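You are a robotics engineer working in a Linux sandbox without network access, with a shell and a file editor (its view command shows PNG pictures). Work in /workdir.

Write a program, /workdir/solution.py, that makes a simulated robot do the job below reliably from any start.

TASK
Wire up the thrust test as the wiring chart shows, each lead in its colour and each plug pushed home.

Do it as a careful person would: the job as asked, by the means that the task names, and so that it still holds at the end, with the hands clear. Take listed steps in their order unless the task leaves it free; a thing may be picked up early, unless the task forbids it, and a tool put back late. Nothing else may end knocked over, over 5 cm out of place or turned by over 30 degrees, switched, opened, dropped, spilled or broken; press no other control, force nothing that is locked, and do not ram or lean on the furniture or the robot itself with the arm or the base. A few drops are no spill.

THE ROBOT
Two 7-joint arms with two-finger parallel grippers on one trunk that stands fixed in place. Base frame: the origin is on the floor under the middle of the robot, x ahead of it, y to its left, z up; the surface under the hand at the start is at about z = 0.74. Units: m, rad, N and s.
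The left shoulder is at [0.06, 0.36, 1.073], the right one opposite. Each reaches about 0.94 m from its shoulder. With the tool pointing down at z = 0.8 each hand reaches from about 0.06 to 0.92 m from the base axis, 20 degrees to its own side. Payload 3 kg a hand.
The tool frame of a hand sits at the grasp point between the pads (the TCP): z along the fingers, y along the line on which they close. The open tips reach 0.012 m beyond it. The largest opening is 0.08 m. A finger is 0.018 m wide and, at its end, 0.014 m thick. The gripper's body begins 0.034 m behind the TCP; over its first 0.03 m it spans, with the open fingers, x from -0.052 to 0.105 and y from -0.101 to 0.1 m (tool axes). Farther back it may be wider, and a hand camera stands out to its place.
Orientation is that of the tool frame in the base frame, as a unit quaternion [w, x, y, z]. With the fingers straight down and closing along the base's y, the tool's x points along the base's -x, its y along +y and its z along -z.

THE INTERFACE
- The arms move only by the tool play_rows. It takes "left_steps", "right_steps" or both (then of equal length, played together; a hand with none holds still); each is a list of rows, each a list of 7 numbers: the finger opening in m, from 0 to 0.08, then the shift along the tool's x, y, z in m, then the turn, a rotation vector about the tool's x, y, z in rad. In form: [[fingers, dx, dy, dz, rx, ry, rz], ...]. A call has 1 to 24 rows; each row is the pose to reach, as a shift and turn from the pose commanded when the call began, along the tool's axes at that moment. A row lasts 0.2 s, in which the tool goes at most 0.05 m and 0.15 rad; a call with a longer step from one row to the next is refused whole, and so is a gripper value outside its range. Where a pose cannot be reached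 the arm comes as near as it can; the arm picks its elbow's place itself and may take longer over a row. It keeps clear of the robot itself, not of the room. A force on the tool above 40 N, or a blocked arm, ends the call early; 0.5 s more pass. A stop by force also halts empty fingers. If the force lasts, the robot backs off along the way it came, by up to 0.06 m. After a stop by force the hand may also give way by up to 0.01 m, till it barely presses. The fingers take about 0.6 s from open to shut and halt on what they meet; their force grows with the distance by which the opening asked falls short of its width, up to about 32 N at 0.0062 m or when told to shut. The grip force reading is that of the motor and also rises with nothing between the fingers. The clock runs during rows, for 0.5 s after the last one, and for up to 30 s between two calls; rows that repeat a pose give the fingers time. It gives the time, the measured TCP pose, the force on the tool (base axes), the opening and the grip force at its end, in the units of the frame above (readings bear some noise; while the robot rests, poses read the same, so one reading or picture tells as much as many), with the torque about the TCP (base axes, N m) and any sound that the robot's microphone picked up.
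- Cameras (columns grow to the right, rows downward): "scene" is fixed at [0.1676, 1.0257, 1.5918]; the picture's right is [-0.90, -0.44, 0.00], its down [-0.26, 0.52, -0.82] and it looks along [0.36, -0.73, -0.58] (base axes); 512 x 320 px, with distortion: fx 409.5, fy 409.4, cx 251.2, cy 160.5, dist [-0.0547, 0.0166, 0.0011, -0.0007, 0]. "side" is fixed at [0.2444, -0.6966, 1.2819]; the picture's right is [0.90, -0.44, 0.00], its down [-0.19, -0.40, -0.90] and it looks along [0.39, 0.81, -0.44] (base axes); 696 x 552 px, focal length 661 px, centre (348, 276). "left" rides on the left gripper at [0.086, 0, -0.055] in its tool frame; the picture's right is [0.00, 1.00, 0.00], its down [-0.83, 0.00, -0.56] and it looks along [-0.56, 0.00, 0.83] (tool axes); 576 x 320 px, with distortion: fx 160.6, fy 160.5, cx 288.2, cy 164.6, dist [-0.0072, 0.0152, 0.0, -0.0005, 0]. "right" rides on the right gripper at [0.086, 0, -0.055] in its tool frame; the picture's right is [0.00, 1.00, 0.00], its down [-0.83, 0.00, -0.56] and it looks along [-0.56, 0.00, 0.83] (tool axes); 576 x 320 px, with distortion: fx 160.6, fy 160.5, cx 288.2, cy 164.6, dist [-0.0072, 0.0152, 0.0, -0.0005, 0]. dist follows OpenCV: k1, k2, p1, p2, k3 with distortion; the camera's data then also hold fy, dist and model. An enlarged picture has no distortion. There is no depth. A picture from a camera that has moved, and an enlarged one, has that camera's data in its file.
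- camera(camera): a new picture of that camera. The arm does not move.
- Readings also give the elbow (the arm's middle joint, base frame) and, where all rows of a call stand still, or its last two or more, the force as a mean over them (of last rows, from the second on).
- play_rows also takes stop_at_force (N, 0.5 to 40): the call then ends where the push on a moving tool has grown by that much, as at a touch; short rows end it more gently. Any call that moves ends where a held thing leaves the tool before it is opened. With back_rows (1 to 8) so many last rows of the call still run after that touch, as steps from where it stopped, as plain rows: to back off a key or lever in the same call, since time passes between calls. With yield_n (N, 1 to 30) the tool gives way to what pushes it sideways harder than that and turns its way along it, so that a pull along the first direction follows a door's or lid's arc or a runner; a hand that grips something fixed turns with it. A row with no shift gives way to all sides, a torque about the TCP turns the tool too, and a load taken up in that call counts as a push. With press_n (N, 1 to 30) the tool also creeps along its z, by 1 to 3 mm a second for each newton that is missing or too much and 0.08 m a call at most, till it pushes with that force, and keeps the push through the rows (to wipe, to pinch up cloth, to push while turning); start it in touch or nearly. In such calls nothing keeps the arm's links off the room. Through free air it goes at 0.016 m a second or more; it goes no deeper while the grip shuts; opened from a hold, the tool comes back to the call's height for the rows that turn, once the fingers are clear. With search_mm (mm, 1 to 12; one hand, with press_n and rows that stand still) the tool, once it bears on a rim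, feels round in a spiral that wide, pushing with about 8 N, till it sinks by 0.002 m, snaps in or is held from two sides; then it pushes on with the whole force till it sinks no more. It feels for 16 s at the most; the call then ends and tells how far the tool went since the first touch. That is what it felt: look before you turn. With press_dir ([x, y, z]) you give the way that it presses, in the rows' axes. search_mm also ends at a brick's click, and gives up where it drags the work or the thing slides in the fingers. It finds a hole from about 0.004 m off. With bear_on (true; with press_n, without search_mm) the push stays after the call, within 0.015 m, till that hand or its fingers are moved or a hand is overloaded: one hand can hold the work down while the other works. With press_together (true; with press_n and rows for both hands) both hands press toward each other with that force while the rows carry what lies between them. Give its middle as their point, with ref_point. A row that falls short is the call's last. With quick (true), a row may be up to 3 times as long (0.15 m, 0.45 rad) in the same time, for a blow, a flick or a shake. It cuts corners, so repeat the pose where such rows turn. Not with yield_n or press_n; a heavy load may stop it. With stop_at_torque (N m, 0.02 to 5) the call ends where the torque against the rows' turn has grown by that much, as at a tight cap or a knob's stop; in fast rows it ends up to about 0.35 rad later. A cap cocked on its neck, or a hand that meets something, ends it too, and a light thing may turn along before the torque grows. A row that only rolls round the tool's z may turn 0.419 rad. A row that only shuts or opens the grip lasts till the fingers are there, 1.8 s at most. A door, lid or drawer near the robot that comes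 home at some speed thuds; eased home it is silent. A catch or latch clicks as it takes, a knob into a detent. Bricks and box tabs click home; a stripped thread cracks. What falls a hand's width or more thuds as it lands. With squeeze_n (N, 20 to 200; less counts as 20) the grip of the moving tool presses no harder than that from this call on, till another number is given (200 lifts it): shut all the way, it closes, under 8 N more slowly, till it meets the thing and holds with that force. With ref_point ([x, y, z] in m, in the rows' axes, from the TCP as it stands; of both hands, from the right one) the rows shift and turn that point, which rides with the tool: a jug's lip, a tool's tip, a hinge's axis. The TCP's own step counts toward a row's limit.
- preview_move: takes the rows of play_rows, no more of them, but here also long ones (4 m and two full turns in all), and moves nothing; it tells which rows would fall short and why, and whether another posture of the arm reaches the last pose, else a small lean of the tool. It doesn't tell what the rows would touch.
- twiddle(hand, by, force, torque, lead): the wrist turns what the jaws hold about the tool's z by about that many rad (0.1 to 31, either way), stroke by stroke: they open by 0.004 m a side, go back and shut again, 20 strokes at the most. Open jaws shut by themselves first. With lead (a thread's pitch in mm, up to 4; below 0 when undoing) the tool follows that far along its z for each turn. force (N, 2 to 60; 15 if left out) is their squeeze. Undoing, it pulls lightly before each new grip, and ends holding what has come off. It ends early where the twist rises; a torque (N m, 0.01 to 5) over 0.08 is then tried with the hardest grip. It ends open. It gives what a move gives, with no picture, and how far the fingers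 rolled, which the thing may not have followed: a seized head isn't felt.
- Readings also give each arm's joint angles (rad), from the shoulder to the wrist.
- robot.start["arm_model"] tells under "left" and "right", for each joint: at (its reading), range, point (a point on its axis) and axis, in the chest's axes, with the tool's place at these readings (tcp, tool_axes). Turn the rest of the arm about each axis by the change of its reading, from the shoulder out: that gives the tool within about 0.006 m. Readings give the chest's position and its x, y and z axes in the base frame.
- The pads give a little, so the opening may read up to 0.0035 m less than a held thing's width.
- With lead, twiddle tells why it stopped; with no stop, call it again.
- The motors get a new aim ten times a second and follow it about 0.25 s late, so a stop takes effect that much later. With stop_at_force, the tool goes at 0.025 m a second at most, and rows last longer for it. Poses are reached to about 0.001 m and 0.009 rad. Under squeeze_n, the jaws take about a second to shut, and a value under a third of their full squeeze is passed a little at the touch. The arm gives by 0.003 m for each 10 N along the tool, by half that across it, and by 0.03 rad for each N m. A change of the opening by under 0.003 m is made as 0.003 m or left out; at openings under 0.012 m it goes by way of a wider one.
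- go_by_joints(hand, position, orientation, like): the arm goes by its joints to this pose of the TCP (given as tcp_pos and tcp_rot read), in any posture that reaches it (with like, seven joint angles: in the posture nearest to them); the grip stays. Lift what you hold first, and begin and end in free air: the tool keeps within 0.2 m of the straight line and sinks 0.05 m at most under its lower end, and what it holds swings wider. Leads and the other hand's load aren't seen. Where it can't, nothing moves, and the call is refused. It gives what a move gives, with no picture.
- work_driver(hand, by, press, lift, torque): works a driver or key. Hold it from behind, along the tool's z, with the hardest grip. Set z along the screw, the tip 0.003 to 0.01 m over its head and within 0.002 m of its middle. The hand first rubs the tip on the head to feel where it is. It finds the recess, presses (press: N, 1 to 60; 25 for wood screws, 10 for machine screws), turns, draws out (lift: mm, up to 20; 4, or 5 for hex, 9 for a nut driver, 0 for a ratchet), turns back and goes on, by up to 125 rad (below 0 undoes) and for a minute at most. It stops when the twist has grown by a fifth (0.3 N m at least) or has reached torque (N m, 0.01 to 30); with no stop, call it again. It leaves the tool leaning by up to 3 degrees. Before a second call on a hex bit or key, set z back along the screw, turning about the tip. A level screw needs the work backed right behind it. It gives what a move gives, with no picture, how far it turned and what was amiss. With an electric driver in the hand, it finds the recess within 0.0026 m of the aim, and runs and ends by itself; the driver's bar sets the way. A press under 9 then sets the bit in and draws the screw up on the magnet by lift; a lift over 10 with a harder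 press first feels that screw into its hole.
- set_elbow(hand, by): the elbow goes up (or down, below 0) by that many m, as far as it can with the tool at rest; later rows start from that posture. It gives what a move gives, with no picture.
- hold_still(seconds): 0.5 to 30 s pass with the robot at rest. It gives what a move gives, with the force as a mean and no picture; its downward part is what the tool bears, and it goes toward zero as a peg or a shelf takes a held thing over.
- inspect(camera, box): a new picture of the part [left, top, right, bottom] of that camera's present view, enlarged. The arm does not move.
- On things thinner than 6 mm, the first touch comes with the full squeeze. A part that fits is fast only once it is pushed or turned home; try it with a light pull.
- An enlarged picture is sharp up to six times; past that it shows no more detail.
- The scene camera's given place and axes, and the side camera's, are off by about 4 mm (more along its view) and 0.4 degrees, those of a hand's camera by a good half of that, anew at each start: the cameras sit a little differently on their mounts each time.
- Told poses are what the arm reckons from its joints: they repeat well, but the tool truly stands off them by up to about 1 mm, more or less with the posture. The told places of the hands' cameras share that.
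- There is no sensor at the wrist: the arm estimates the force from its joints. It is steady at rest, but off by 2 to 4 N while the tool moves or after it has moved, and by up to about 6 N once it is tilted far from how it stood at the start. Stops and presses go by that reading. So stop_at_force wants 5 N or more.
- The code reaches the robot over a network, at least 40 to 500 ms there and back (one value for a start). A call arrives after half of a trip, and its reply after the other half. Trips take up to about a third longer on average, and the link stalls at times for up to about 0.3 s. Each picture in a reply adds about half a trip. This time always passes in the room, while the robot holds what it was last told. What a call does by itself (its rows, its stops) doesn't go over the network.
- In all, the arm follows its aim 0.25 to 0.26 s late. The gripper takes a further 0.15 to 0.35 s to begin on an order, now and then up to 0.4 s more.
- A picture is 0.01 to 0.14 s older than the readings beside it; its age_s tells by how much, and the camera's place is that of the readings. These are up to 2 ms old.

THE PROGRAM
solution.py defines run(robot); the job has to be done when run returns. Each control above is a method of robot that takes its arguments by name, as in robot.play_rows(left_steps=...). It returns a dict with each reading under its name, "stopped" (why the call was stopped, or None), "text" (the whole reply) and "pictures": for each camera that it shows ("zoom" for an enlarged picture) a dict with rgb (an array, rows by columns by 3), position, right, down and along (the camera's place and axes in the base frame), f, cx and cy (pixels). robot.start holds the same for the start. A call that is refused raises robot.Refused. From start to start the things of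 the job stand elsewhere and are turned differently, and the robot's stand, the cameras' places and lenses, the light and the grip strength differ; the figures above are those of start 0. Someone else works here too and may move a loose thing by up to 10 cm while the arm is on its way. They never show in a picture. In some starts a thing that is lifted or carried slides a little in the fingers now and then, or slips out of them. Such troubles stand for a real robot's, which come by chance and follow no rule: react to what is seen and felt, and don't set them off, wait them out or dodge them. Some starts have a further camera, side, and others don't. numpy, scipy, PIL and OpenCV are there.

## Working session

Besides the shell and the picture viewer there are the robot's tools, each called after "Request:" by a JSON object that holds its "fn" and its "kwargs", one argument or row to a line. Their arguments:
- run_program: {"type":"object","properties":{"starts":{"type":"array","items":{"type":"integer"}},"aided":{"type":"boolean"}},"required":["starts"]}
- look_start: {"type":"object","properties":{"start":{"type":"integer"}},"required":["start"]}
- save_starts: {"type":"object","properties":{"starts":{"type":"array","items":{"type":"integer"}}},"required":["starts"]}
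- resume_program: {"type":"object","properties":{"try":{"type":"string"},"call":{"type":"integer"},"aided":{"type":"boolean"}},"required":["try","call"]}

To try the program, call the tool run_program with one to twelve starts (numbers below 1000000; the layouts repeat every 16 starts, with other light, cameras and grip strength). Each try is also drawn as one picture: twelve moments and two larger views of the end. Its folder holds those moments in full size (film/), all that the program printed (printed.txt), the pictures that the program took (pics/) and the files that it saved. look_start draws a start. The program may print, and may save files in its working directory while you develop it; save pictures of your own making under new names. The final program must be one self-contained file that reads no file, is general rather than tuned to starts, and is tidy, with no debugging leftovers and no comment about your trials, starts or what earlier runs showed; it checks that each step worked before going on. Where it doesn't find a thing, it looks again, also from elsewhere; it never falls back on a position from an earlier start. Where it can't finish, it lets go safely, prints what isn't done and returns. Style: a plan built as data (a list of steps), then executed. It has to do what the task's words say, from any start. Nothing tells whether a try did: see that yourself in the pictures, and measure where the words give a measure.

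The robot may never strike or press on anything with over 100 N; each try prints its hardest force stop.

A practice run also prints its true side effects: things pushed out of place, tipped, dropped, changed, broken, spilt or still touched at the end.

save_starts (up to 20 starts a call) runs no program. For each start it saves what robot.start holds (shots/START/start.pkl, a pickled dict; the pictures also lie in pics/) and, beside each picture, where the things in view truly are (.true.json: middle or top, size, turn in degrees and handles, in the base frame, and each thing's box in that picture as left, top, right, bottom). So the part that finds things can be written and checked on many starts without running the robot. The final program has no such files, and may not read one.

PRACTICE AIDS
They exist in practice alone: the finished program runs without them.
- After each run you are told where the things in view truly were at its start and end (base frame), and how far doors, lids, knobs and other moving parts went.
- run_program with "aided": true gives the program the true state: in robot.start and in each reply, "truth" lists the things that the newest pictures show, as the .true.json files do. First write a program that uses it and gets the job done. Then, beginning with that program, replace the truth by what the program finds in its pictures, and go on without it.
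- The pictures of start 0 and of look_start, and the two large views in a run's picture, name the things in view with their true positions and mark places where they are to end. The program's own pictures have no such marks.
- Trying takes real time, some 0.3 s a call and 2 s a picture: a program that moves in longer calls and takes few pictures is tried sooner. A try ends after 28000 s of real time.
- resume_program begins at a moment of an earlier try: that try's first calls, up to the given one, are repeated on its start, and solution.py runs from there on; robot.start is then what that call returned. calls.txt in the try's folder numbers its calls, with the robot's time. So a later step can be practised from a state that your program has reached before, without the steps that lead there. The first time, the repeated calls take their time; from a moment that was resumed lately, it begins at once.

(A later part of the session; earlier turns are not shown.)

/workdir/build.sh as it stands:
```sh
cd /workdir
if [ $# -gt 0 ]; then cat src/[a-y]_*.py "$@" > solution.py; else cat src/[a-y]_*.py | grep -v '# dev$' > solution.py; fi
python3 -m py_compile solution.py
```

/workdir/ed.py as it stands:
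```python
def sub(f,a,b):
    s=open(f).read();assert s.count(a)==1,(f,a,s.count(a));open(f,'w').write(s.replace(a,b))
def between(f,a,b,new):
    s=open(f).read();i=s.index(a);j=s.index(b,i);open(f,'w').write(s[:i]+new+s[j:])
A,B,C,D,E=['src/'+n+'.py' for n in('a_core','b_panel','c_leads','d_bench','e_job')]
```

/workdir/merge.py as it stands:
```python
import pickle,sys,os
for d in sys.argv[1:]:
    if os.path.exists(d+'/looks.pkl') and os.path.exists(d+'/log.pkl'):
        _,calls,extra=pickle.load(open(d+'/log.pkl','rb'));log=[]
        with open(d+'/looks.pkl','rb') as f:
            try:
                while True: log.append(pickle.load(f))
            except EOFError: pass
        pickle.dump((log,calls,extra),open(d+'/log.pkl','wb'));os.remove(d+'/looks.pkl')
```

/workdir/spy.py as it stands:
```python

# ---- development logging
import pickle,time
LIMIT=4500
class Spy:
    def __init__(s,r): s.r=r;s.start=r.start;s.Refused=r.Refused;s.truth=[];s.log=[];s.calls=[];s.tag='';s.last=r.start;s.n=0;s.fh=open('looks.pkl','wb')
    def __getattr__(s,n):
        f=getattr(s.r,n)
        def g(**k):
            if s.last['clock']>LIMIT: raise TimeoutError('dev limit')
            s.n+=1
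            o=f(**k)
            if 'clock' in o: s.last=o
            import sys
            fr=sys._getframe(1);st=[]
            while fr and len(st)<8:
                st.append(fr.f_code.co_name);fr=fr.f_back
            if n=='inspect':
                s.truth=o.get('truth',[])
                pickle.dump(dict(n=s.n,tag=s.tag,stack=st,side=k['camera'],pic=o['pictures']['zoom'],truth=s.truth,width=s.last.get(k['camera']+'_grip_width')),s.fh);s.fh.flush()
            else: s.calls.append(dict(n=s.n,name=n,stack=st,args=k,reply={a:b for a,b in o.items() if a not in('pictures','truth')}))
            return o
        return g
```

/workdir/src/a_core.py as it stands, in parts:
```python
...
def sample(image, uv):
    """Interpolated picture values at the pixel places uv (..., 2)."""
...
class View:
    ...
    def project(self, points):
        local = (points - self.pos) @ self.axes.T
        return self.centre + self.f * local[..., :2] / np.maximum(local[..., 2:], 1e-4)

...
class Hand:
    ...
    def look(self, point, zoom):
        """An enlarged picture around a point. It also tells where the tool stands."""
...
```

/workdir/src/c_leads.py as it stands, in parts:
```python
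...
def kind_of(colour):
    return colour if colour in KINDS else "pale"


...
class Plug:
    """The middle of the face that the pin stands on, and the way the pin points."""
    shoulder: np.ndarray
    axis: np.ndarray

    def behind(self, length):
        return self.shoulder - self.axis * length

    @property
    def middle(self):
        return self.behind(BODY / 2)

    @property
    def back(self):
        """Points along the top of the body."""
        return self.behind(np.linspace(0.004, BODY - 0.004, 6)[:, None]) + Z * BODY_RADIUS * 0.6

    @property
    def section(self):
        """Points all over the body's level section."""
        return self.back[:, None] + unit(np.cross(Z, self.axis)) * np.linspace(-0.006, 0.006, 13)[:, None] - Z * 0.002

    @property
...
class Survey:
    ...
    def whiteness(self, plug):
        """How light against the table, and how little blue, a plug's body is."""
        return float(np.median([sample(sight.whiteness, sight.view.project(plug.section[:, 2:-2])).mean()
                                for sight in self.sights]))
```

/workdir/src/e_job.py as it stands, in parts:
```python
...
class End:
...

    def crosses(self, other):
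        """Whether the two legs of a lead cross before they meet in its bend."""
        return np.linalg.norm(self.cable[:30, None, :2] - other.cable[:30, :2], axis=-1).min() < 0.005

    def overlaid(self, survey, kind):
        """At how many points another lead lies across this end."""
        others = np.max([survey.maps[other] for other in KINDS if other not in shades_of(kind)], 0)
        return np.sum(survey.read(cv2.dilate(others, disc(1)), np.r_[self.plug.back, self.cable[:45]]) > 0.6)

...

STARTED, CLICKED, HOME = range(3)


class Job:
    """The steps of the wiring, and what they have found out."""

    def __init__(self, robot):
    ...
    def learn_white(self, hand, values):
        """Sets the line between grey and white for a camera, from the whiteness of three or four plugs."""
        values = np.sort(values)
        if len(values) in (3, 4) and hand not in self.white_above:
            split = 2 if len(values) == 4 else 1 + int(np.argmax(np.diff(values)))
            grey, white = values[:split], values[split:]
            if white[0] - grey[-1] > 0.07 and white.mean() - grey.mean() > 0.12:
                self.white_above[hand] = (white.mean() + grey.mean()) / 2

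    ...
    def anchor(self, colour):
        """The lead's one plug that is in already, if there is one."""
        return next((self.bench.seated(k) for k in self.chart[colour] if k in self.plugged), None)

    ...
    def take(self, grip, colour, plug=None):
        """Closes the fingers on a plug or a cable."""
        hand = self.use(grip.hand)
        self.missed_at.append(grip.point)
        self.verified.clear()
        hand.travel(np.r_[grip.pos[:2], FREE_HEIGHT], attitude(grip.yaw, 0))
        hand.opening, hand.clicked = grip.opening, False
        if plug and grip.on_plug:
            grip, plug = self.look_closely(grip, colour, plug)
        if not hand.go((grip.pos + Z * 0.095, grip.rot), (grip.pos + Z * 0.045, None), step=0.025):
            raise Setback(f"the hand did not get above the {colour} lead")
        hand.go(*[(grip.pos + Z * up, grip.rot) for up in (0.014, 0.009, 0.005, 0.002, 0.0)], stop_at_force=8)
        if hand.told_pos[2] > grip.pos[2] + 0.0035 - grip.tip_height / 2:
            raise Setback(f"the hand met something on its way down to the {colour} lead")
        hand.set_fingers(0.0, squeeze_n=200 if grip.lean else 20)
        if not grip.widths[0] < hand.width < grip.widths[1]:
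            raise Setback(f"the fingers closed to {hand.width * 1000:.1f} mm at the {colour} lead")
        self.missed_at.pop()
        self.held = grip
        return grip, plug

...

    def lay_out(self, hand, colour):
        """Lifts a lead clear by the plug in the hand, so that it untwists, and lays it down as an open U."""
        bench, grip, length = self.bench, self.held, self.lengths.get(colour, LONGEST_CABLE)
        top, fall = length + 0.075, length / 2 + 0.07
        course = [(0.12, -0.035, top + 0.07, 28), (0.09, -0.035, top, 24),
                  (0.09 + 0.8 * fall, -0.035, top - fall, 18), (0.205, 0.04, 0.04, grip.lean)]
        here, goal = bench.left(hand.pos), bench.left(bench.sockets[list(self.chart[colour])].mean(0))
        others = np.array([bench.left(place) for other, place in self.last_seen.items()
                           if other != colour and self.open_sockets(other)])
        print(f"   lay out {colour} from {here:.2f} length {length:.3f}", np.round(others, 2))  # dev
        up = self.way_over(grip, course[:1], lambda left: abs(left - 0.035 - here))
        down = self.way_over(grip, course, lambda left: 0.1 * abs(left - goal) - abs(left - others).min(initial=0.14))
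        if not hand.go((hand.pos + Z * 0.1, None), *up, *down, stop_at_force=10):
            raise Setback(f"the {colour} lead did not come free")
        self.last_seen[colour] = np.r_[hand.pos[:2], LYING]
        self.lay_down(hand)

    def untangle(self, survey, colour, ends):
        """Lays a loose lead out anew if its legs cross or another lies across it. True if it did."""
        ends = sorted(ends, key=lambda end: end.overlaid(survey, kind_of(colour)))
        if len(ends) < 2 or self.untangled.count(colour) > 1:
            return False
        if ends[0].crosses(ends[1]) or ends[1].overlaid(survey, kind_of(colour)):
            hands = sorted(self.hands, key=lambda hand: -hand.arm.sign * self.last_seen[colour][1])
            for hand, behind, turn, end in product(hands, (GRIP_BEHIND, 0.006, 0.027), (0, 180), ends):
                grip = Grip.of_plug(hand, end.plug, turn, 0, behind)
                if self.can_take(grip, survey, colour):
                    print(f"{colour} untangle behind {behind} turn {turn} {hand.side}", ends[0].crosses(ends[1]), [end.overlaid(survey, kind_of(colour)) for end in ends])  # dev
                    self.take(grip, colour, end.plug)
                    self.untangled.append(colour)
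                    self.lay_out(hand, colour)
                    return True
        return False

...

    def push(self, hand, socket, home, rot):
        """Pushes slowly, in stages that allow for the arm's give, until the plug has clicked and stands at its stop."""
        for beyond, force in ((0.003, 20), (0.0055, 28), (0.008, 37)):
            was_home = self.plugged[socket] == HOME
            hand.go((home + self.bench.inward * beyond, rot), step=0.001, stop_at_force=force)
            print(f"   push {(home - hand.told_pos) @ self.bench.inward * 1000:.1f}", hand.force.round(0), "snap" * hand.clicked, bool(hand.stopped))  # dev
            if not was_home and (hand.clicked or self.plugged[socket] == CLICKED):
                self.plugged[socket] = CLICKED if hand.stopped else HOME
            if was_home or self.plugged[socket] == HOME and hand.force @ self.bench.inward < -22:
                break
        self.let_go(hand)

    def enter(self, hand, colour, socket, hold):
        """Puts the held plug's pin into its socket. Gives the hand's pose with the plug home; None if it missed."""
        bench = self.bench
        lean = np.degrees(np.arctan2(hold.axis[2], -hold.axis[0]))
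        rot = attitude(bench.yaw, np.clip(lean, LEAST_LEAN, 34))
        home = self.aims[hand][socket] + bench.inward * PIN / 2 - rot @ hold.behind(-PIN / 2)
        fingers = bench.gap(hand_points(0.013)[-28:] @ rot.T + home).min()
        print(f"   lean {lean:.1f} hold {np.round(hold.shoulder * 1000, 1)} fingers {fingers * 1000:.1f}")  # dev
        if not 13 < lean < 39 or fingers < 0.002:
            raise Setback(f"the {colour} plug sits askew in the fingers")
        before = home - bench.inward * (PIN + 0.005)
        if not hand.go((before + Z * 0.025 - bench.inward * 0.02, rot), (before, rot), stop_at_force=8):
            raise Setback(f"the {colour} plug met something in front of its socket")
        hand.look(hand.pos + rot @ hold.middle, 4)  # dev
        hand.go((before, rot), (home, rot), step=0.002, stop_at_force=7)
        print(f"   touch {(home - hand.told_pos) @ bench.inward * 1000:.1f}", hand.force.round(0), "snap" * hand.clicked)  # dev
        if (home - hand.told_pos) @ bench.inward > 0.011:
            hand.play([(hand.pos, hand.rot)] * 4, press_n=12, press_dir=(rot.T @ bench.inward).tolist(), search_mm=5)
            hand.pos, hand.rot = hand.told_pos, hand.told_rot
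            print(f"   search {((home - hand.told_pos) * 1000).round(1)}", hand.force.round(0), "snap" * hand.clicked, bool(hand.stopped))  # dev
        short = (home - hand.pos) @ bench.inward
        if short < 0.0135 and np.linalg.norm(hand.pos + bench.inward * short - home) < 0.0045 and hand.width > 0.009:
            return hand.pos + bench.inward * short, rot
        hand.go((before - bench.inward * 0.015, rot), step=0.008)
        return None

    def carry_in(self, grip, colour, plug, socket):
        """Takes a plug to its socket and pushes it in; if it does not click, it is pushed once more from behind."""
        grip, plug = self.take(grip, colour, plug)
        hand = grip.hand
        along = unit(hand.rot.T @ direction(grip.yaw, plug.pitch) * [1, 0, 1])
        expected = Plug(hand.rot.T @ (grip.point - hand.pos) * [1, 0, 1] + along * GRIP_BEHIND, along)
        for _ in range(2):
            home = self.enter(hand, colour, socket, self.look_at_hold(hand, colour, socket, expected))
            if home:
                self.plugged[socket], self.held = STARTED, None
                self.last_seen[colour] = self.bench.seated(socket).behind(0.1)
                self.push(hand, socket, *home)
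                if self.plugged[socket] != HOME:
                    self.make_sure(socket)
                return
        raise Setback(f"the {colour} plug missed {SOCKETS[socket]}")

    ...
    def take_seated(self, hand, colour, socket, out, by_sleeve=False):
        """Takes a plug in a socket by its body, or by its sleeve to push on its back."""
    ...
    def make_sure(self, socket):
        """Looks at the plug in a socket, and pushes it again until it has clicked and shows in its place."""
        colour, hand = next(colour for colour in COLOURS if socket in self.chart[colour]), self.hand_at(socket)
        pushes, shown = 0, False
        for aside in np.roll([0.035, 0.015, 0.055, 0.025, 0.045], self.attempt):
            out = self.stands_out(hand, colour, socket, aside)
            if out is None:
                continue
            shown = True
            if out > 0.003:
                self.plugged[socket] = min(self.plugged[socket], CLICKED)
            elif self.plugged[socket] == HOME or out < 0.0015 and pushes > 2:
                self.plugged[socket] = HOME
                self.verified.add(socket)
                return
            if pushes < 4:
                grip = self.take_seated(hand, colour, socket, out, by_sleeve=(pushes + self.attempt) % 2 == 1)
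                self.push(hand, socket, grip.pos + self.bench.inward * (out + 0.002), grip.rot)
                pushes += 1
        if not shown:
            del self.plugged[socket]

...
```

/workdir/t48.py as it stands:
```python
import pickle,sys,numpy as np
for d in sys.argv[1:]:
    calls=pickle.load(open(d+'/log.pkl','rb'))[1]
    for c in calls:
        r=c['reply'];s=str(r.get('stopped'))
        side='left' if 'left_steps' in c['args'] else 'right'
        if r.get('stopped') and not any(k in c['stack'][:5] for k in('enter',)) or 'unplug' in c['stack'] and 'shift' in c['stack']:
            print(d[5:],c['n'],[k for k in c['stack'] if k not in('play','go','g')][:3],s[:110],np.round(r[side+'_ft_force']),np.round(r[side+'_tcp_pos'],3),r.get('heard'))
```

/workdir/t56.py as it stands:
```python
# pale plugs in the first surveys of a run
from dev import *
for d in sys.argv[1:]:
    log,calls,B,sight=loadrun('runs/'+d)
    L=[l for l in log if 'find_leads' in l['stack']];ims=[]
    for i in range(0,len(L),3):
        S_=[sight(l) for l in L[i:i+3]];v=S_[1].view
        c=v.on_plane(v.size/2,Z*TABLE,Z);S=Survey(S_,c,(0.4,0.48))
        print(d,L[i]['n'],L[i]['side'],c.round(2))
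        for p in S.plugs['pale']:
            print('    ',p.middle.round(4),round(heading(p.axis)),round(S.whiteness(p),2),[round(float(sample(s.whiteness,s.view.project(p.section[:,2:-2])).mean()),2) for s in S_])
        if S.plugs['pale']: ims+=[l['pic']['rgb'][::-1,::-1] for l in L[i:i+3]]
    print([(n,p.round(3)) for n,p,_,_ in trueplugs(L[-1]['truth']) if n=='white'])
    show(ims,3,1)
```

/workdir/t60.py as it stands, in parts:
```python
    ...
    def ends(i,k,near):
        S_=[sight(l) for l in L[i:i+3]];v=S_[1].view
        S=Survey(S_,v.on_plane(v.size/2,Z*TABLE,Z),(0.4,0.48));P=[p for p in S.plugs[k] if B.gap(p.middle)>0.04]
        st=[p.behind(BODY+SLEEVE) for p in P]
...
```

```bash
cd /workdir && cat > p.py <<'E'
from ed import *
sub(C,"""        return float(np.median([sample(sight.whiteness, sight.view.project(plug.section[:, 2:-2])).mean()
                                for sight in self.sights]))
""","""        spots = [(sight, sight.view.project(plug.section[:, 2:-2])) for sight in self.sights]
        return float(np.median([np.average(sample(sight.whiteness, uv), weights=sample(sight.masks["pale"], uv) + 0.05)
                                for sight, uv in spots]))
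""")
sub(E,"""            if white[0] - grey[-1] > 0.07 and white.mean() - grey.mean() > 0.12:
""","""            if min(1.7 * (white[0] - grey[-1]), white.mean() - grey.mean()) > 0.18 - 0.02 * self.attempt:
""")
sub(E,"""    def crosses(self, other):""","""    @property
    def side(self):
        \"\"\"1 if the cable bends as from the left end of a U that opens toward the instruments, else -1.\"\"\"
        steps = np.diff(self.cable, axis=0)
        return 1 if np.sum(np.cross(steps[:-1], steps[1:]) @ Z) >= 0 else -1

    def crosses(self, other):""")
sub(E,"""    def lay_out(self, hand, colour):
        \"\"\"Lifts a lead clear by the plug in the hand, so that it untwists, and lays it down as an open U.\"\"\"
""","""    def lay_out(self, hand, colour, side):
        \"\"\"Lifts a lead clear by the plug in the hand, so that it untwists, and lays it down as an open U.\"\"\"
""")
sub(E,"""        course = [(0.12, -0.035, top + 0.07, 28), (0.09, -0.035, top, 24),
                  (0.09 + 0.8 * fall, -0.035, top - fall, 18), (0.205, 0.04, 0.04, grip.lean)]
""","""        half = 0.037 * side
        course = [(0.12, -half, top + 0.07, 28), (0.09, -half, top, 24),
                  (0.09 + 0.8 * fall, -half, top - fall, 18), (0.205, half, 0.04, grip.lean)]
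""")
sub(E,"abs(left - 0.035 - here)","abs(left - half - here)")
sub(E,"""        if len(ends) < 2 or self.untangled.count(colour) > 1:
            return False
        if ends[0].crosses(ends[1]) or ends[1].overlaid(survey, kind_of(colour)):
""","""        if self.anchor(colour) or self.untangled.count(colour) > 1:
            return False
        if ends[-1].overlaid(survey, kind_of(colour)) or len(ends) == 2 and ends[0].crosses(ends[1]):
""")
sub(E,"""{hand.side}", ends[0].crosses(ends[1]), [end""","""{hand.side} side {end.side}", [end""")
sub(E,"""                    self.lay_out(hand, colour)
                    return True""","""                    self.lay_out(hand, colour, end.side)
                    return True""")
sub(E,"""                    self.lay_out(hand, colour)

    def recover""","""                    self.lay_out(hand, colour, 1 if socket == self.chart[colour][0] else -1)

    def recover""")
sub(E,"""    def push(self, hand, socket, home, rot):""","""    def push(self, hand, socket, home, rot, stages):""")
sub(E,"""        for beyond, force in ((0.003, 20), (0.0055, 28), (0.008, 37)):
""","""        for beyond, force in stages:
""")
sub(E,"""STARTED, CLICKED, HOME = range(3)
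""","""STARTED, CLICKED, HOME = range(3)

# The stages of a push: how far beyond the plug's place to aim, and at what force to stop.
PUSH_BY_BODY = ((0.003, 20), (0.0055, 28), (0.008, 37))
PUSH_FROM_BEHIND = ((0.004, 22), (0.008, 30), (0.016, 38))
""")
sub(E,"""        for _ in range(2):
            home = self.enter(""","""        self.missed_at.append(grip.point)
        for _ in range(2):
            home = self.enter(""")
sub(E,"""                self.plugged[socket], self.held = STARTED, None
""","""                self.missed_at.pop()
                self.plugged[socket], self.held = STARTED, None
""")
sub(E,"self.push(hand, socket, *home)","self.push(hand, socket, *home, PUSH_BY_BODY)")
sub(E,"""                grip = self.take_seated(hand, colour, socket, out, by_sleeve=(pushes + self.attempt) % 2 == 1)
                self.push(hand, socket, grip.pos + self.bench.inward * (out + 0.002), grip.rot)
""","""                by_sleeve = (pushes + self.attempt + (self.plugged[socket] == STARTED)) % 2 == 1
                grip = self.take_seated(hand, colour, socket, out, by_sleeve)
                self.push(hand, socket, grip.pos + self.bench.inward * (out + 0.002), grip.rot,
                          PUSH_FROM_BEHIND if by_sleeve else PUSH_BY_BODY)
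""")
sub(E,"        hand.look(hand.pos + rot @ hold.middle, 4)  # dev\n","")
E
PYTHONPATH=. python3 p.py && python3 t56.py 020_start58 020_start61 019_start45 | grep -v "^\[" && bash build.sh spy.py devrun.py && cat devrun.py | head -5
```

```text
020_start58 46 left [0.6  0.35 0.74]
020_start58 52 left [0.59 0.15 0.74]
     [ 0.6255 -0.0573  0.7467] 8 3.37 [3.37, 3.35, 3.4]
     [ 0.6368 -0.04    0.7469] 3 3.4 [3.4, 3.35, 3.4]
020_start58 59 right [ 0.59 -0.05  0.74]
     [ 0.6359 -0.0395  0.746 ] 3 3.22 [3.27, 3.16, 3.22]
     [ 0.6721 -0.2525  0.7469] 17 2.9 [2.95, 2.84, 2.9]
     [ 0.6887 -0.2947  0.7516] -3 2.79 [2.89, 2.79, 2.66]
     [ 0.6242 -0.0574  0.7464] 12 3.21 [3.26, 3.16, 3.21]
020_start58 65 right [ 0.59 -0.25  0.74]
     [ 0.6727 -0.2537  0.7463] 22 2.84 [2.83, 2.86, 2.84]
     [ 0.6363 -0.0392  0.7444] 4 3.15 [3.15, 3.16, 3.14]
     [ 0.6916 -0.3018  0.7459] 22 2.86 [2.83, 2.86, 2.87]
     [ 0.6229 -0.0589  0.7489] 11 3.18 [3.14, 3.18, 3.18]
020_start61 46 left [0.59 0.45 0.74]
020_start61 52 left [0.59 0.25 0.74]
     [0.7118 0.0607 0.7477] 5 3.28 [3.29, 3.21, 3.28]
     [0.7131 0.0091 0.7477] 5 3.27 [3.29, 3.21, 3.27]
020_start61 59 right [0.59 0.05 0.74]
     [0.7118 0.0598 0.7496] 2 3.3 [3.31, 3.28, 3.3]
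     [0.7131 0.0084 0.7497] 3 3.26 [3.31, 3.22, 3.26]
     [ 0.6486 -0.198   0.7502] -131 2.79 [2.95, 2.79, 2.79]
020_start61 65 right [ 0.59 -0.15  0.74]
     [0.7117 0.0589 0.7491] -1 3.29 [3.31, 3.26, 3.29]
     [0.7133 0.0074 0.7488] -1 3.28 [3.3, 3.25, 3.28]
     [ 0.6779 -0.2443  0.7491] 21 2.93 [2.98, 2.93, 2.88]
     [ 0.6588 -0.1971  0.747 ] 21 2.85 [2.88, 2.85, 2.85]
019_start45 46 left [0.59 0.45 0.74]
019_start45 52 left [0.59 0.25 0.74]
     [0.7123 0.01   0.7499] 5 3.14 [3.15, 3.12, 3.14]
     [0.7109 0.0614 0.7498] 6 3.14 [3.15, 3.12, 3.14]
019_start45 59 right [0.59 0.05 0.74]
     [0.7107 0.0079 0.7491] 3 3.16 [3.15, 3.17, 3.16]
     [0.7095 0.0595 0.7485] 1 3.17 [3.15, 3.18, 3.17]
     [ 0.6555 -0.196   0.7479] 14 2.89 [2.88, 2.94, 2.89]
019_start45 65 right [ 0.59 -0.15  0.74]
     [ 0.6561 -0.198   0.7468] 23 2.91 [2.91, 2.91, 2.87]
     [0.7102 0.058  0.7495] -1 3.18 [3.18, 3.21, 3.15]
     [0.7116 0.0064 0.7492] -2 3.18 [3.18, 3.22, 3.14]
     [ 0.6764 -0.2452  0.7478] 19 2.95 [2.96, 2.95, 2.89]
real_run=run
def run(robot):
    spy=Spy(robot);J=[]
    init=Job.__init__
    def init2(s,r): init(s,r);J.append(s)
```

Request:
{"fn": "run_program", "kwargs": {
  "starts": [58,74,65,79,84,66],
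  "aided": true
}}

```text
start 58: the program ran to its end; ended at 1517 s after 735 calls; force stops 0; side effects: none; picture: runs/022_start58/film.png
truly, at the start (base frame, m): black lead middle [0.6, 0.328, 0.743]; black plug middle [0.678, 0.386, 0.746], turned -69.0 degrees; black plug middle [0.697, 0.337, 0.746], turned -69.0 degrees; green lead middle [0.514, 0.206, 0.742]; green plug middle [0.601, 0.269, 0.746], turned -68.0 degrees; green plug middle [0.62, 0.221, 0.746], turned -68.0 degrees; red lead middle [0.555, 0.116, 0.743]; red plug middle [0.644, 0.156, 0.746], turned -80.0 degrees; red plug middle [0.644, 0.129, 0.747], turned -60.0 degrees; yellow lead middle [0.623, 0.064, 0.745]; yellow plug middle [0.722, 0.059, 0.746], turned -104.0 degrees; yellow plug middle [0.711, 0.008, 0.746], turned -111.0 degrees; white lead middle [0.523, -0.061, 0.742]; white plug middle [0.639, -0.04, 0.746], turned -85.0 degrees; white plug middle [0.628, -0.056, 0.746], turned -77.0 degrees; blue lead middle [0.572, -0.128, 0.743]
truly, at the end (base frame, m): black lead middle [0.665, 0.263, 0.762]; black plug middle [0.75, 0.334, 0.78], turned -90.0 degrees; black plug middle [0.75, 0.21, 0.78], turned -90.0 degrees; green lead middle [0.677, -0.005, 0.768]; green plug middle [0.75, 0.124, 0.78], turned -91.0 degrees; green plug middle [0.75, -0.121, 0.78], turned -90.0 degrees; red lead middle [0.663, 0.318, 0.762]; red plug middle [0.75, 0.376, 0.78], turned -90.0 degrees; red plug middle [0.75, 0.252, 0.78], turned -90.0 degrees; yellow lead middle [0.67, 0.063, 0.761]; yellow plug middle [0.75, 0.166, 0.78], turned -90.0 degrees; yellow plug middle [0.75, -0.035, 0.78], turned -90.0 degrees; white lead middle [0.672, -0.107, 0.763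]; white plug middle [0.748, 0.037, 0.78], turned -90.0 degrees; white plug middle [0.748, -0.248, 0.78], turned -90.0 degrees; blue lead middle [0.671, 0.01, 0.762]
140 lines; 1 retries; [735 1517s] All plugs are home.

start 74: the program ran to its end; ended at 1615 s after 778 calls; force stops 2, the hardest at 43 N; side effects: none; picture: runs/022_start74/film.png
truly, at the start (base frame, m): black lead middle [0.6, 0.328, 0.743]; black plug middle [0.678, 0.385, 0.746], turned -69.0 degrees; black plug middle [0.697, 0.337, 0.746], turned -69.0 degrees; green lead middle [0.514, 0.206, 0.742]; green plug middle [0.601, 0.269, 0.746], turned -68.0 degrees; green plug middle [0.62, 0.22, 0.746], turned -68.0 degrees; red lead middle [0.555, 0.116, 0.743]; red plug middle [0.644, 0.156, 0.746], turned -80.0 degrees; red plug middle [0.644, 0.129, 0.747], turned -60.0 degrees; yellow lead middle [0.623, 0.063, 0.745]; yellow plug middle [0.722, 0.059, 0.746], turned -104.0 degrees; yellow plug middle [0.711, 0.008, 0.746], turned -111.0 degrees; white lead middle [0.523, -0.062, 0.742]; white plug middle [0.639, -0.041, 0.746], turned -85.0 degrees; white plug middle [0.628, -0.056, 0.746], turned -77.0 degrees; blue lead middle [0.572, -0.129, 0.743]
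truly, at the end (base frame, m): black lead middle [0.664, 0.264, 0.762]; black plug middle [0.75, 0.333, 0.78], turned -90.0 degrees; black plug middle [0.75, 0.209, 0.78], turned -90.0 degrees; green lead middle [0.676, -0.005, 0.767]; green plug middle [0.75, 0.123, 0.78], turned -90.0 degrees; green plug middle [0.75, -0.122, 0.78], turned -90.0 degrees; red lead middle [0.663, 0.318, 0.761]; red plug middle [0.75, 0.376, 0.78], turned -90.0 degrees; red plug middle [0.75, 0.252, 0.78], turned -90.0 degrees; yellow lead middle [0.67, 0.063, 0.761]; yellow plug middle [0.75, 0.166, 0.78], turned -90.0 degrees; yellow plug middle [0.75, -0.036, 0.78], turned -90.0 degrees; white lead middle [0.672, -0.107, 0.764]; white plug middle [0.748, 0.037, 0.78], turned -90.0 degrees; white plug middle [0.748, -0.248, 0.78], turned -91.0 degrees; blue lead middle [0.67, 0.008, 0.762]
150 lines; 0 retries; [778 1614s] All plugs are home.

start 65: the program ran to its end; ended at 1807 s after 805 calls; force stops 0; side effects: none; picture: runs/022_start65/film.png
truly, at the start (base frame, m): black lead middle [0.504, 0.344, 0.744]; black plug middle [0.567, 0.416, 0.746], turned -54.0 degrees; black plug middle [0.591, 0.384, 0.747], turned -50.0 degrees; green lead middle [0.532, 0.306, 0.744]; green plug middle [0.64, 0.306, 0.746], turned -103.0 degrees; green plug middle [0.625, 0.258, 0.746], turned -105.0 degrees; red lead middle [0.502, 0.194, 0.743]; red plug middle [0.6, 0.199, 0.746], turned -103.0 degrees; red plug middle [0.588, 0.148, 0.746], turned -103.0 degrees; yellow lead middle [0.636, 0.036, 0.746]; yellow plug middle [0.706, 0.104, 0.746], turned -54.0 degrees; yellow plug middle [0.737, 0.062, 0.746], turned -54.0 degrees; white lead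 middle [0.533, 0.021, 0.742]; white plug middle [0.646, -0.002, 0.746], turned -114.0 degrees; white plug middle [0.624, -0.049, 0.746], turned -114.0 degrees; blue lead middle [0.636, -0.151, 0.743]
truly, at the end (base frame, m): black lead middle [0.665, 0.313, 0.761]; black plug middle [0.75, 0.384, 0.78], turned -90.0 degrees; black plug middle [0.75, 0.26, 0.78], turned -90.0 degrees; green lead middle [0.678, 0.048, 0.796]; green plug middle [0.75, -0.071, 0.78], turned -89.0 degrees; green plug middle [0.75, 0.173, 0.78], turned 90.0 degrees; red lead middle [0.663, 0.368, 0.761]; red plug middle [0.75, 0.426, 0.78], turned -90.0 degrees; red plug middle [0.75, 0.303, 0.78], turned -90.0 degrees; yellow lead middle [0.671, 0.115, 0.762]; yellow plug middle [0.75, 0.216, 0.78], turned -90.0 degrees; yellow plug middle [0.75, 0.015, 0.78], turned -90.0 degrees; white lead middle [0.672, -0.055, 0.764]; white plug middle [0.748, 0.087, 0.78], turned -89.0 degrees; white plug middle [0.748, -0.198, 0.78], turned -90.0 degrees; blue lead middle [0.667, 0.054, 0.764]
151 lines; 0 retries; [805 1807s] All plugs are home.

start 79: the program ran to its end; ended at 1611 s after 820 calls; force stops 0; side effects: none; picture: runs/022_start79/film.png
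truly, at the start (base frame, m): black lead middle [0.639, 0.312, 0.743]; black plug middle [0.723, 0.36, 0.746], turned -75.0 degrees; black plug middle [0.736, 0.31, 0.746], turned -75.0 degrees; green lead middle [0.571, 0.251, 0.742]; green plug middle [0.677, 0.265, 0.746], turned -97.0 degrees; green plug middle [0.671, 0.213, 0.746], turned -97.0 degrees; red lead middle [0.67, 0.118, 0.743]; red plug middle [0.758, 0.159, 0.746], turned -81.0 degrees; red plug middle [0.767, 0.107, 0.746], turned -81.0 degrees; yellow lead middle [0.57, 0.011, 0.742]; yellow plug middle [0.667, 0.045, 0.746], turned -86.0 degrees; yellow plug middle [0.671, -0.007, 0.746], turned -86.0 degrees; white lead middle [0.628, -0.101, 0.742]; white plug middle [0.734, -0.058, 0.746], turned -81.0 degrees; white plug middle [0.742, -0.109, 0.746], turned -81.0 degrees; blue lead middle [0.662, -0.159, 0.744]
truly, at the end (base frame, m): black lead middle [0.713, 0.267, 0.761]; black plug middle [0.799, 0.334, 0.78], turned -90.0 degrees; black plug middle [0.8, 0.21, 0.78], turned -90.0 degrees; green lead middle [0.723, -0.004, 0.771]; green plug middle [0.8, 0.123, 0.78], turned -90.0 degrees; green plug middle [0.8, -0.121, 0.78], turned -90.0 degrees; red lead middle [0.713, 0.319, 0.762]; red plug middle [0.8, 0.376, 0.78], turned -90.0 degrees; red plug middle [0.8, 0.253, 0.78], turned -90.0 degrees; yellow lead middle [0.72, 0.062, 0.761]; yellow plug middle [0.799, 0.166, 0.78], turned -90.0 degrees; yellow plug middle [0.8, -0.035, 0.78], turned -90.0 degrees; white lead middle [0.722, -0.106, 0.764]; white plug middle [0.798, 0.037, 0.78], turned -89.0 degrees; white plug middle [0.798, -0.248, 0.78], turned -90.0 degrees; blue lead middle [0.72, 0.01, 0.765]
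153 lines; 1 retries; [820 1611s] All plugs are home.

start 84: the program ran to its end; ended at 1652 s after 792 calls; force stops 1, the hardest at 41 N; side effects: none; picture: runs/022_start84/film.png
truly, at the start (base frame, m): black lead middle [0.629, 0.33, 0.743]; black plug middle [0.724, 0.35, 0.746], turned -94.0 degrees; black plug middle [0.72, 0.298, 0.746], turned -94.0 degrees; green lead middle [0.597, 0.189, 0.742]; green plug middle [0.688, 0.245, 0.746], turned -73.0 degrees; green plug middle [0.704, 0.195, 0.746], turned -73.0 degrees; red lead middle [0.664, 0.104, 0.743]; red plug middle [0.761, 0.112, 0.746], turned -101.0 degrees; red plug middle [0.751, 0.061, 0.746], turned -101.0 degrees; yellow lead middle [0.641, -0.009, 0.742]; yellow plug middle [0.742, 0.007, 0.746], turned -96.0 degrees; yellow plug middle [0.736, -0.045, 0.746], turned -96.0 degrees; white lead middle [0.627, -0.122, 0.743]; white plug middle [0.735, -0.087, 0.746], turned -81.0 degrees; white plug middle [0.741, -0.132, 0.746], turned -92.0 degrees; blue lead middle [0.611, -0.142, 0.745]
truly, at the end (base frame, m): black lead middle [0.713, 0.217, 0.761]; black plug middle [0.8, 0.284, 0.78], turned -90.0 degrees; black plug middle [0.8, 0.16, 0.78], turned -90.0 degrees; green lead middle [0.725, -0.055, 0.768]; green plug middle [0.8, 0.074, 0.78], turned -90.0 degrees; green plug middle [0.798, -0.171, 0.78], turned -90.0 degrees; red lead middle [0.713, 0.269, 0.762]; red plug middle [0.8, 0.326, 0.78], turned -90.0 degrees; red plug middle [0.8, 0.203, 0.78], turned -90.0 degrees; yellow lead middle [0.72, 0.013, 0.762]; yellow plug middle [0.8, 0.117, 0.78], turned -91.0 degrees; yellow plug middle [0.8, -0.085, 0.78], turned -90.0 degrees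; white lead middle [0.722, -0.154, 0.764]; white plug middle [0.798, -0.013, 0.78], turned -89.0 degrees; white plug middle [0.798, -0.298, 0.78], turned -90.0 degrees; blue lead middle [0.736, -0.058, 0.768]
152 lines; 0 retries; [792 1652s] All plugs are home.

start 66: the program ran to its end; ended at 4488 s after 1982 calls; force stops 0; side effects: none; picture: runs/022_start66/film.png
truly, at the start (base frame, m): black lead middle [0.643, 0.389, 0.743]; black plug middle [0.713, 0.456, 0.746], turned -61.0 degrees; black plug middle [0.739, 0.41, 0.746], turned -64.0 degrees; green lead middle [0.655, 0.342, 0.745]; green plug middle [0.764, 0.326, 0.746], turned -109.0 degrees; green plug middle [0.74, 0.283, 0.746], turned -109.0 degrees; red lead middle [0.598, 0.192, 0.743]; red plug middle [0.685, 0.233, 0.746], turned -80.0 degrees; red plug middle [0.694, 0.182, 0.746], turned -80.0 degrees; yellow lead middle [0.612, 0.079, 0.742]; yellow plug middle [0.703, 0.124, 0.746], turned -79.0 degrees; yellow plug middle [0.714, 0.073, 0.746], turned -79.0 degrees; white lead middle [0.63, -0.024, 0.742]; white plug middle [0.73, 0.03, 0.746], turned -75.0 degrees; white plug middle [0.744, -0.02, 0.746], turned -75.0 degrees; blue lead middle [0.621, -0.101, 0.743]
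truly, at the end (base frame, m): black lead middle [0.713, 0.317, 0.761]; black plug middle [0.8, 0.383, 0.78], turned -90.0 degrees; black plug middle [0.8, 0.259, 0.78], turned -90.0 degrees; green lead middle [0.725, 0.054, 0.767]; green plug middle [0.8, 0.173, 0.78], turned -90.0 degrees; green plug middle [0.8, -0.072, 0.78], turned -90.0 degrees; red lead middle [0.686, 0.373, 0.767]; red plug middle [0.637, 0.388, 0.747], turned 113.0 degrees; red plug middle [0.8, 0.302, 0.78], turned -91.0 degrees; yellow lead middle [0.72, 0.112, 0.761]; yellow plug middle [0.8, 0.216, 0.78], turned -90.0 degrees; yellow plug middle [0.8, 0.014, 0.78], turned -90.0 degrees; white lead middle [0.722, -0.056, 0.763]; white plug middle [0.798, 0.087, 0.78], turned -89.0 degrees; white plug middle [0.798, -0.199, 0.78], turned -90.0 degrees; blue lead middle [0.718, 0.054, 0.762]
363 lines; 27 retries; [1982 4488s] Not done: the red plug is not home in supply +.
```

```bash
cd /workdir; python3 merge.py runs/022_* ; grep -h Setback runs/022_start{58,74,65,79,84}/notes.txt; python3 t48.py runs/022_start74 runs/022_start84 2>&1 | cut -c1-220; grep -n "" runs/022_start66/notes.txt | grep -v "seat \|close \|lane " | sed -n '62,175p' | cut -c1-160
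```

```text
[110 179s] Setback: the hand met something on its way down to the white lead.
[494 976s] Setback: the blue plug sits askew in the fingers.
022_start74 267 ['push', 'carry_in', 'advance'] stopped in row 7 (right hand): the force on the tool changed by as much as was asked; the commanded pose now l [-3.  1.  2.] [ 0.735 -0.249  0.787] None
022_start74 268 ['push', 'carry_in', 'advance'] stopped in row 9 (right hand): the force on the tool changed by as much as was asked; the commanded pose now l [-4.  2.  3.] [ 0.736 -0.248  0.787] None
022_start74 282 ['push', 'make_sure', 'carry_in'] stopped in row 8 (right hand): the force on the tool changed by as much as was asked; the commanded pose now l [-3.  0.  1.] [ 0.714 -0.248  0.788] None
022_start74 283 ['push', 'make_sure', 'carry_in'] stopped in row 11 (right hand): the force on the tool changed by as much as was asked; the commanded pose now  [-5.  0.  2.] [ 0.714 -0.248  0.787] None
022_start74 284 ['push', 'make_sure', 'carry_in'] stopped in row 14 (right hand): the force on the tool changed by as much as was asked; the commanded pose now  [-6.  0.  2.] [ 0.714 -0.249  0.788] None
022_start74 297 ['push', 'make_sure', 'carry_in'] stopped in row 7 (right hand): the force on the tool changed by as much as was asked; the commanded pose now l [-2. -0.  2.] [ 0.735 -0.248  0.785] None
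022_start74 298 ['push', 'make_sure', 'carry_in'] stopped in row 10 (right hand): the force on the tool changed by as much as was asked; the commanded pose now  [-6.  0.  2.] [ 0.737 -0.249  0.785] snap
022_start74 430 ['push', 'carry_in', 'advance'] stopped in row 14 (left hand): the force on the tool changed by as much as was asked; the commanded pose now l [0. 0. 2.] [0.734 0.166 0.788] None
022_start74 432 ['push', 'carry_in', 'advance'] stopped in row 9 (left hand): the force on the tool passed its limit at 43 N (the readings are from after the  [-4.  0.  3.] [0.738 0.166 0.788] None
022_start74 463 ['push', 'carry_in', 'advance'] stopped in row 14 (left hand): the force on the tool changed by as much as was asked; the commanded pose now l [1. 1. 2.] [0.733 0.08  0.788] None
022_start74 464 ['push', 'carry_in', 'advance'] stopped in row 10 (left hand): the force on the tool changed by as much as was asked; the commanded pose now l [-1.  4.  3.] [0.734 0.08  0.788] None
022_start74 510 ['push', 'carry_in', 'advance'] stopped in row 11 (right hand): the force on the tool changed by as much as was asked; the commanded pose now  [-3.  1.  1.] [ 0.734 -0.078  0.788] None
022_start74 512 ['push', 'carry_in', 'advance'] stopped in row 10 (right hand): the force on the tool passed its limit at 41 N (the readings are from after th [-4. -2.  2.] [ 0.742 -0.078  0.788] None
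022_start74 581 ['push', 'carry_in', 'advance'] stopped in row 14 (left hand): the force on the tool changed by as much as was asked; the commanded pose now l [1. 2. 0.] [0.733 0.333 0.788] None
022_start74 582 ['push', 'carry_in', 'advance'] stopped in row 10 (left hand): the force on the tool changed by as much as was asked; the commanded pose now l [ 2.  3. -0.] [0.734 0.333 0.788] None
022_start84 354 ['push', 'carry_in', 'advance'] stopped in row 13 (right hand): the force on the tool changed by as much as was asked; the commanded pose now  [-4. -2. -1.] [ 0.784 -0.299  0.788] None
022_start84 355 ['push', 'carry_in', 'advance'] stopped in row 11 (right hand): the force on the tool changed by as much as was asked; the commanded pose now  [-4. -2. -2.] [ 0.785 -0.299  0.787] None
022_start84 508 ['push', 'carry_in', 'advance'] stopped in row 7 (right hand): the force on the tool changed by as much as was asked; the commanded pose now l [ 0. -2. -1.] [ 0.785 -0.129  0.787] None
022_start84 535 ['push', 'carry_in', 'advance'] stopped in row 8 (left hand): the force on the tool changed by as much as was asked; the commanded pose now li [-2.  0. -1.] [0.785 0.16  0.788] None
022_start84 560 ['push', 'carry_in', 'advance'] stopped in row 14 (left hand): the force on the tool changed by as much as was asked; the commanded pose now l [ 0. -1. -0.] [0.785 0.284 0.788] None
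022_start84 561 ['push', 'carry_in', 'advance'] stopped in row 10 (left hand): the force on the tool changed by as much as was asked; the commanded pose now l [ 4. -2.  1.] [0.787 0.284 0.788] None
022_start84 649 ['push', 'carry_in', 'advance'] stopped in row 14 (right hand): the force on the tool changed by as much as was asked; the commanded pose now  [-1. -1. -1.] [ 0.784 -0.172  0.788] None
022_start84 650 ['push', 'carry_in', 'advance'] stopped in row 10 (right hand): the force on the tool changed by as much as was asked; the commanded pose now  [-0. -2. -1.] [ 0.785 -0.172  0.788] None
022_start84 664 ['push', 'make_sure', 'carry_in'] stopped in row 9 (right hand): the force on the tool changed by as much as was asked; the commanded pose now l [-1. -2.  1.] [ 0.76  -0.171  0.787] None
022_start84 665 ['push', 'make_sure', 'carry_in'] stopped in row 15 (right hand): the force on the tool changed by as much as was asked; the commanded pose now  [-2. -2.  1.] [ 0.766 -0.171  0.784] None
022_start84 666 ['push', 'make_sure', 'carry_in'] stopped in row 14 (right hand): the force on the tool passed its limit at 41 N (the readings are from after th [-0. -2.  1.] [ 0.768 -0.171  0.784] None
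022_start84 679 ['push', 'make_sure', 'carry_in'] stopped in row 6 (right hand): the force on the tool changed by as much as was asked; the commanded pose now l [-0. -2.  1.] [ 0.786 -0.172  0.785] None
72:[454 1016s] black -> 3: gap 0.154 left 0.302 yaw -1 z 0.745 clutter 0.0
74:[464 1044s]    lean 23.2 hold [-15.5   0.   16.3] fingers 4.6
75:[466 1055s]    touch 6.8 [ 0. -1. -1.] 
76:[467 1058s]    push 5.1 [-2. -1. -0.]  True
77:[468 1061s]    push 2.1 [-25.  -0.   7.]  False
78:[469 1064s]    push -5.1 [-33.   1.   8.] snap False
79:[479 1082s] black -> 1: gap 0.168 left 0.368 yaw 82 z 0.746 clutter 0.0
81:[489 1110s]    lean 23.5 hold [-16.    0.   15.1] fingers 2.1
82:[491 1120s]    touch 12.0 [ 2. -0. -0.] 
83:[492 1127s]    search [ 6.6 -0.2 -0.1] [ 1. -0. -2.]  True
84:[493 1130s]    push 6.2 [-2.  0.  0.]  True
85:[494 1133s]    push 5.9 [-0.  0. -0.]  True
86:[495 1136s]    push 0.7 [-32.  -1.   7.] snap False
87:[511 1164s] red -> 0: gap 0.171 left 0.141 yaw -3 z 0.747 clutter 0.24609375
89:[521 1194s]    lean 21.9 hold [-15.7   0.   15.9] fingers 1.8
90:[521 1194s] Setback: the red plug sits askew in the fingers.
91:[539 1234s] red -> 0: gap 0.170 left 0.140 yaw -12 z 0.747 clutter 0.24609375
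93:[549 1264s]    lean 20.2 hold [-15.8   0.   15.5] fingers 1.8
94:[549 1264s] Setback: the red plug sits askew in the fingers.
95:[567 1302s] red -> 0: gap 0.170 left 0.139 yaw -21 z 0.748 clutter 0.0
96:[567 1302s]    rearrange behind 0.027 clutter 0 cost 0.06 by [ 0.045  0.183 -0.009] turn 35 -> gap 0.120 left 0.331 yaw 1
98:[587 1350s] red -> 0: gap 0.124 left 0.338 yaw 29 z 0.747 clutter 0.0
100:[597 1375s]    lean 23.9 hold [-15.7   0.   15.7] fingers 1.8
101:[597 1375s] Setback: the red plug sits askew in the fingers.
102:[609 1397s] red -> 0: gap 0.124 left 0.337 yaw 31 z 0.747 clutter 0.0
104:[619 1421s]    lean 24.7 hold [-15.6   0.   15.9] fingers 1.9
105:[619 1421s] Setback: the red plug sits askew in the fingers.
106:[631 1444s] red -> 0: gap 0.125 left 0.337 yaw 33 z 0.748 clutter 0.0
107:[631 1444s]    rearrange behind 0.027 clutter 0 cost 0.07 by [-0.039  0.007 -0.009] turn -49 -> gap 0.160 left 0.331 yaw 1
109:[651 1491s] red -> 0: gap 0.159 left 0.329 yaw 16 z 0.748 clutter 0.0
111:[661 1515s]    lean 25.3 hold [-15.5   0.   16.2] fingers 1.9
112:[661 1515s] Setback: the red plug sits askew in the fingers.
113:[673 1537s] red -> 0: gap 0.160 left 0.328 yaw 20 z 0.748 clutter 0.0
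115:[683 1561s]    lean 24.9 hold [-15.8   0.   15.4] fingers 1.8
116:[683 1561s] Setback: the red plug sits askew in the fingers.
117:[695 1583s] red -> 0: gap 0.160 left 0.328 yaw 22 z 0.747 clutter 0.0
118:[695 1583s]    rearrange behind 0.027 clutter 0 cost 0.08 by [ 0.057  0.053 -0.008] turn -32 -> gap 0.100 left 0.371 yaw 1
120:[715 1626s] red -> 0: gap 0.101 left 0.368 yaw 18 z 0.747 clutter 0.0263671875
122:[725 1651s]    lean 25.7 hold [-16.    0.   14.8] fingers 1.8
123:[725 1651s] Setback: the red plug sits askew in the fingers.
124:[737 1677s] red -> 0: gap 0.102 left 0.368 yaw 20 z 0.747 clutter 0.0
126:[747 1704s]    lean 24.9 hold [-15.8   0.   15.5] fingers 1.8
127:[747 1704s] Setback: the red plug sits askew in the fingers.
128:[759 1728s] red -> 0: gap 0.103 left 0.367 yaw 21 z 0.747 clutter 0.0
129:[759 1728s]    rearrange behind 0.027 clutter 0 cost 0.08 by [-0.038  0.012 -0.008] turn -31 -> gap 0.140 left 0.371 yaw 1
131:[779 1770s] red -> 0: gap 0.139 left 0.369 yaw 17 z 0.747 clutter 0.0
133:[789 1797s]    lean 24.8 hold [-15.8   0.   15.4] fingers 1.8
134:[789 1797s] Setback: the red plug sits askew in the fingers.
135:[807 1832s] green untangle behind 0.017 turn 0 left side -1 [np.int64(1), np.int64(2)]
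137:[815 1849s]    lay out green from 0.19 length 0.320 [0.26]
140:[828 1916s] green -> 5: gap 0.168 left -0.008 yaw -2 z 0.745 clutter 0.0
142:[838 1941s]    lean 22.0 hold [-16.    0.   15.1] fingers 6.1
143:[840 1952s]    touch 4.9 [ 1. -1. -0.] 
144:[841 1954s]    push 2.6 [-15.   2.   3.]  False
145:[842 1957s]    push -0.8 [-32.   3.   7.] snap False
146:[852 1973s] green -> 10: gap 0.186 left -0.090 yaw -69 z 0.747 clutter 0.0
147:[852 1973s]    rearrange behind 0.017 clutter 0 cost 0.11 by [-0.006  0.027 -0.007] turn 108 -> gap 0.180 left -0.047 yaw 1
149:[872 2017s] green -> 10: gap 0.179 left -0.049 yaw -11 z 0.746 clutter 0.0
151:[883 2049s]    lean 21.4 hold [-16.    0.   15.1] fingers 10.0
152:[885 2060s]    touch 4.2 [ 1.  2. -3.] 
153:[886 2063s]    push 1.4 [-12.   1.   2.]  False
154:[887 2065s]    push -1.4 [-24.  -1.   5.] snap False
155:[898 2086s] red pull back 0.074 aside -0.070 at 33 of 70, best 33
168:[970 2200s] red -> 0: gap 0.187 left 0.281 yaw 45 z 0.746 clutter 0.0
170:[980 2226s]    lean 23.3 hold [-15.9   0.   15.2] fingers 1.8
171:[980 2226s] Setback: the red plug sits askew in the fingers.
172:[998 2261s] red untangle behind 0.017 turn 0 left side 1 [np.int64(0), np.int64(0)]
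174:[1006 2279s]    lay out red from 0.26 length 0.280 []
177:[1019 2336s] red untangle behind 0.017 turn 0 left side 1 [np.int64(0), np.int64(0)]
179:[1027 2352s]    lay out red from 0.29 length 0.280 []
182:[1040 2410s] red -> 2: gap 0.177 left 0.232 yaw -21 z 0.748 clutter 0.0
184:[1050 2434s]    lean 21.3 hold [-16.1   0.   14.7] fingers 3.9
185:[1052 2444s]    touch 16.6 [-0. -1. -0.] 
186:[1053 2447s]    search [ 5.   0.3 -0.4] [-0. -2. -1.]  True
187:[1054 2450s]    push 3.7 [-0. -1. -1.]  True
188:[1055 2453s]    push -0.2 [-17.   0.   4.] snap False
189:[1056 2455s]    push -2.0 [-37.   1.   7.] snap False
190:[1066 2471s] red -> 0: gap 0.173 left 0.297 yaw 125 z 0.750 clutter 0.263671875
191:[1066 2471s]    rearrange behind 0.017 clutter 0 cost 0.12 by [-0.01  -0.152 -0.01 ] turn -164 -> gap 0.160 left 0.131 yaw 1
193:[1087 2521s] red -> 0: gap 0.134 left 0.134 yaw -130 z 0.752 clutter 135.841552734375
194:[1087 2521s]    rearrange behind -0.012 clutter 0 cost 0.17 by [ 0.01   0.206 -0.005] turn 171 -> gap 0.140 left 0.331 yaw 1
196:[1108 2572s] red -> 0: gap 0.134 left 0.311 yaw 16 z 0.747 clutter 0.0
198:[1118 2596s]    lean 22.1 hold [-15.8   0.   15.5] fingers 1.8
199:[1118 2596s] Setback: the red plug sits askew in the fingers.
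200:[1130 2618s] red -> 0: gap 0.133 left 0.309 yaw 14 z 0.747 clutter 0.0
202:[1140 2641s]    lean 22.0 hold [-16.    0.   15.1] fingers 1.8
203:[1140 2641s] Setback: the red plug sits askew in the fingers.
204:[1152 2664s] red -> 0: gap 0.133 left 0.307 yaw 11 z 0.747 clutter 0.0
205:[1152 2664s]    rearrange behind 0.027 clutter 0 cost 0.06 by [ 0.032  0.029 -0.007] turn -16 -> gap 0.100 left 0.331 yaw 1
207:[1172 2706s] red -> 0: gap 0.102 left 0.325 yaw -5 z 0.747 clutter 0.0
209:[1182 2732s]    lean 22.7 hold [-15.7   0.   15.8] fingers 1.8
210:[1182 2732s] Setback: the red plug sits askew in the fingers.
212:[1198 2775s]    lay out red from 0.23 length 0.280 []
215:[1211 2830s] red -> 0: gap 0.207 left 0.286 yaw -49 z 0.746 clutter 0.0
217:[1221 2856s]    lean 21.5 hold [-15.7   0.   15.9] fingers 1.8
218:[1221 2856s] Setback: the red plug sits askew in the fingers.
219:[1233 2881s] red -> 0: gap 0.208 left 0.286 yaw -50 z 0.748 clutter 0.0
221:[1243 2907s]    lean 21.8 hold [-15.9   0.   15.3] fingers 1.8
222:[1243 2907s] Setback: the red plug sits askew in the fingers.
223:[1255 2932s] red -> 2: gap 0.180 left 0.188 yaw -57 z 0.747 clutter 0.0
225:[1265 2959s]    lean 22.0 hold [-16.1   0.   14.7] fingers 3.9
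226:[1267 2969s]    touch 10.1 [ 2. -2. -2.] 
227:[1268 2973s]    push 3.9 [-1.  0.  0.]  True
228:[1269 2976s]    push 0.2 [-17.   0.   2.] snap False
229:[1270 2978s]    push -4.0 [-29.   2.   4.] snap False
230:[1280 2995s] red -> 0: gap 0.209 left 0.280 yaw -105 z 0.748 clutter 0.17578125
232:[1291 3024s]    lean 21.9 hold [-15.8   0.   15.5] fingers 1.8
233:[1291 3024s] Setback: the red plug sits askew in the fingers.
234:[1303 3050s] red -> 0: gap 0.208 left 0.278 yaw -102 z 0.747 clutter 0.0
236:[1314 3079s]    lean 22.2 hold [-16.   0.  15.] fingers 1.8
237:[1314 3079s] Setback: the red plug sits askew in the fingers.
238:[1326 3104s] red -> 0: gap 0.190 left 0.268 yaw -82 z 0.747 clutter 0.0
240:[1336 3131s]    lean 21.7 hold [-15.9   0.   15.3] fingers 1.8
241:[1336 3131s] Setback: the red plug sits askew in the fingers.
```

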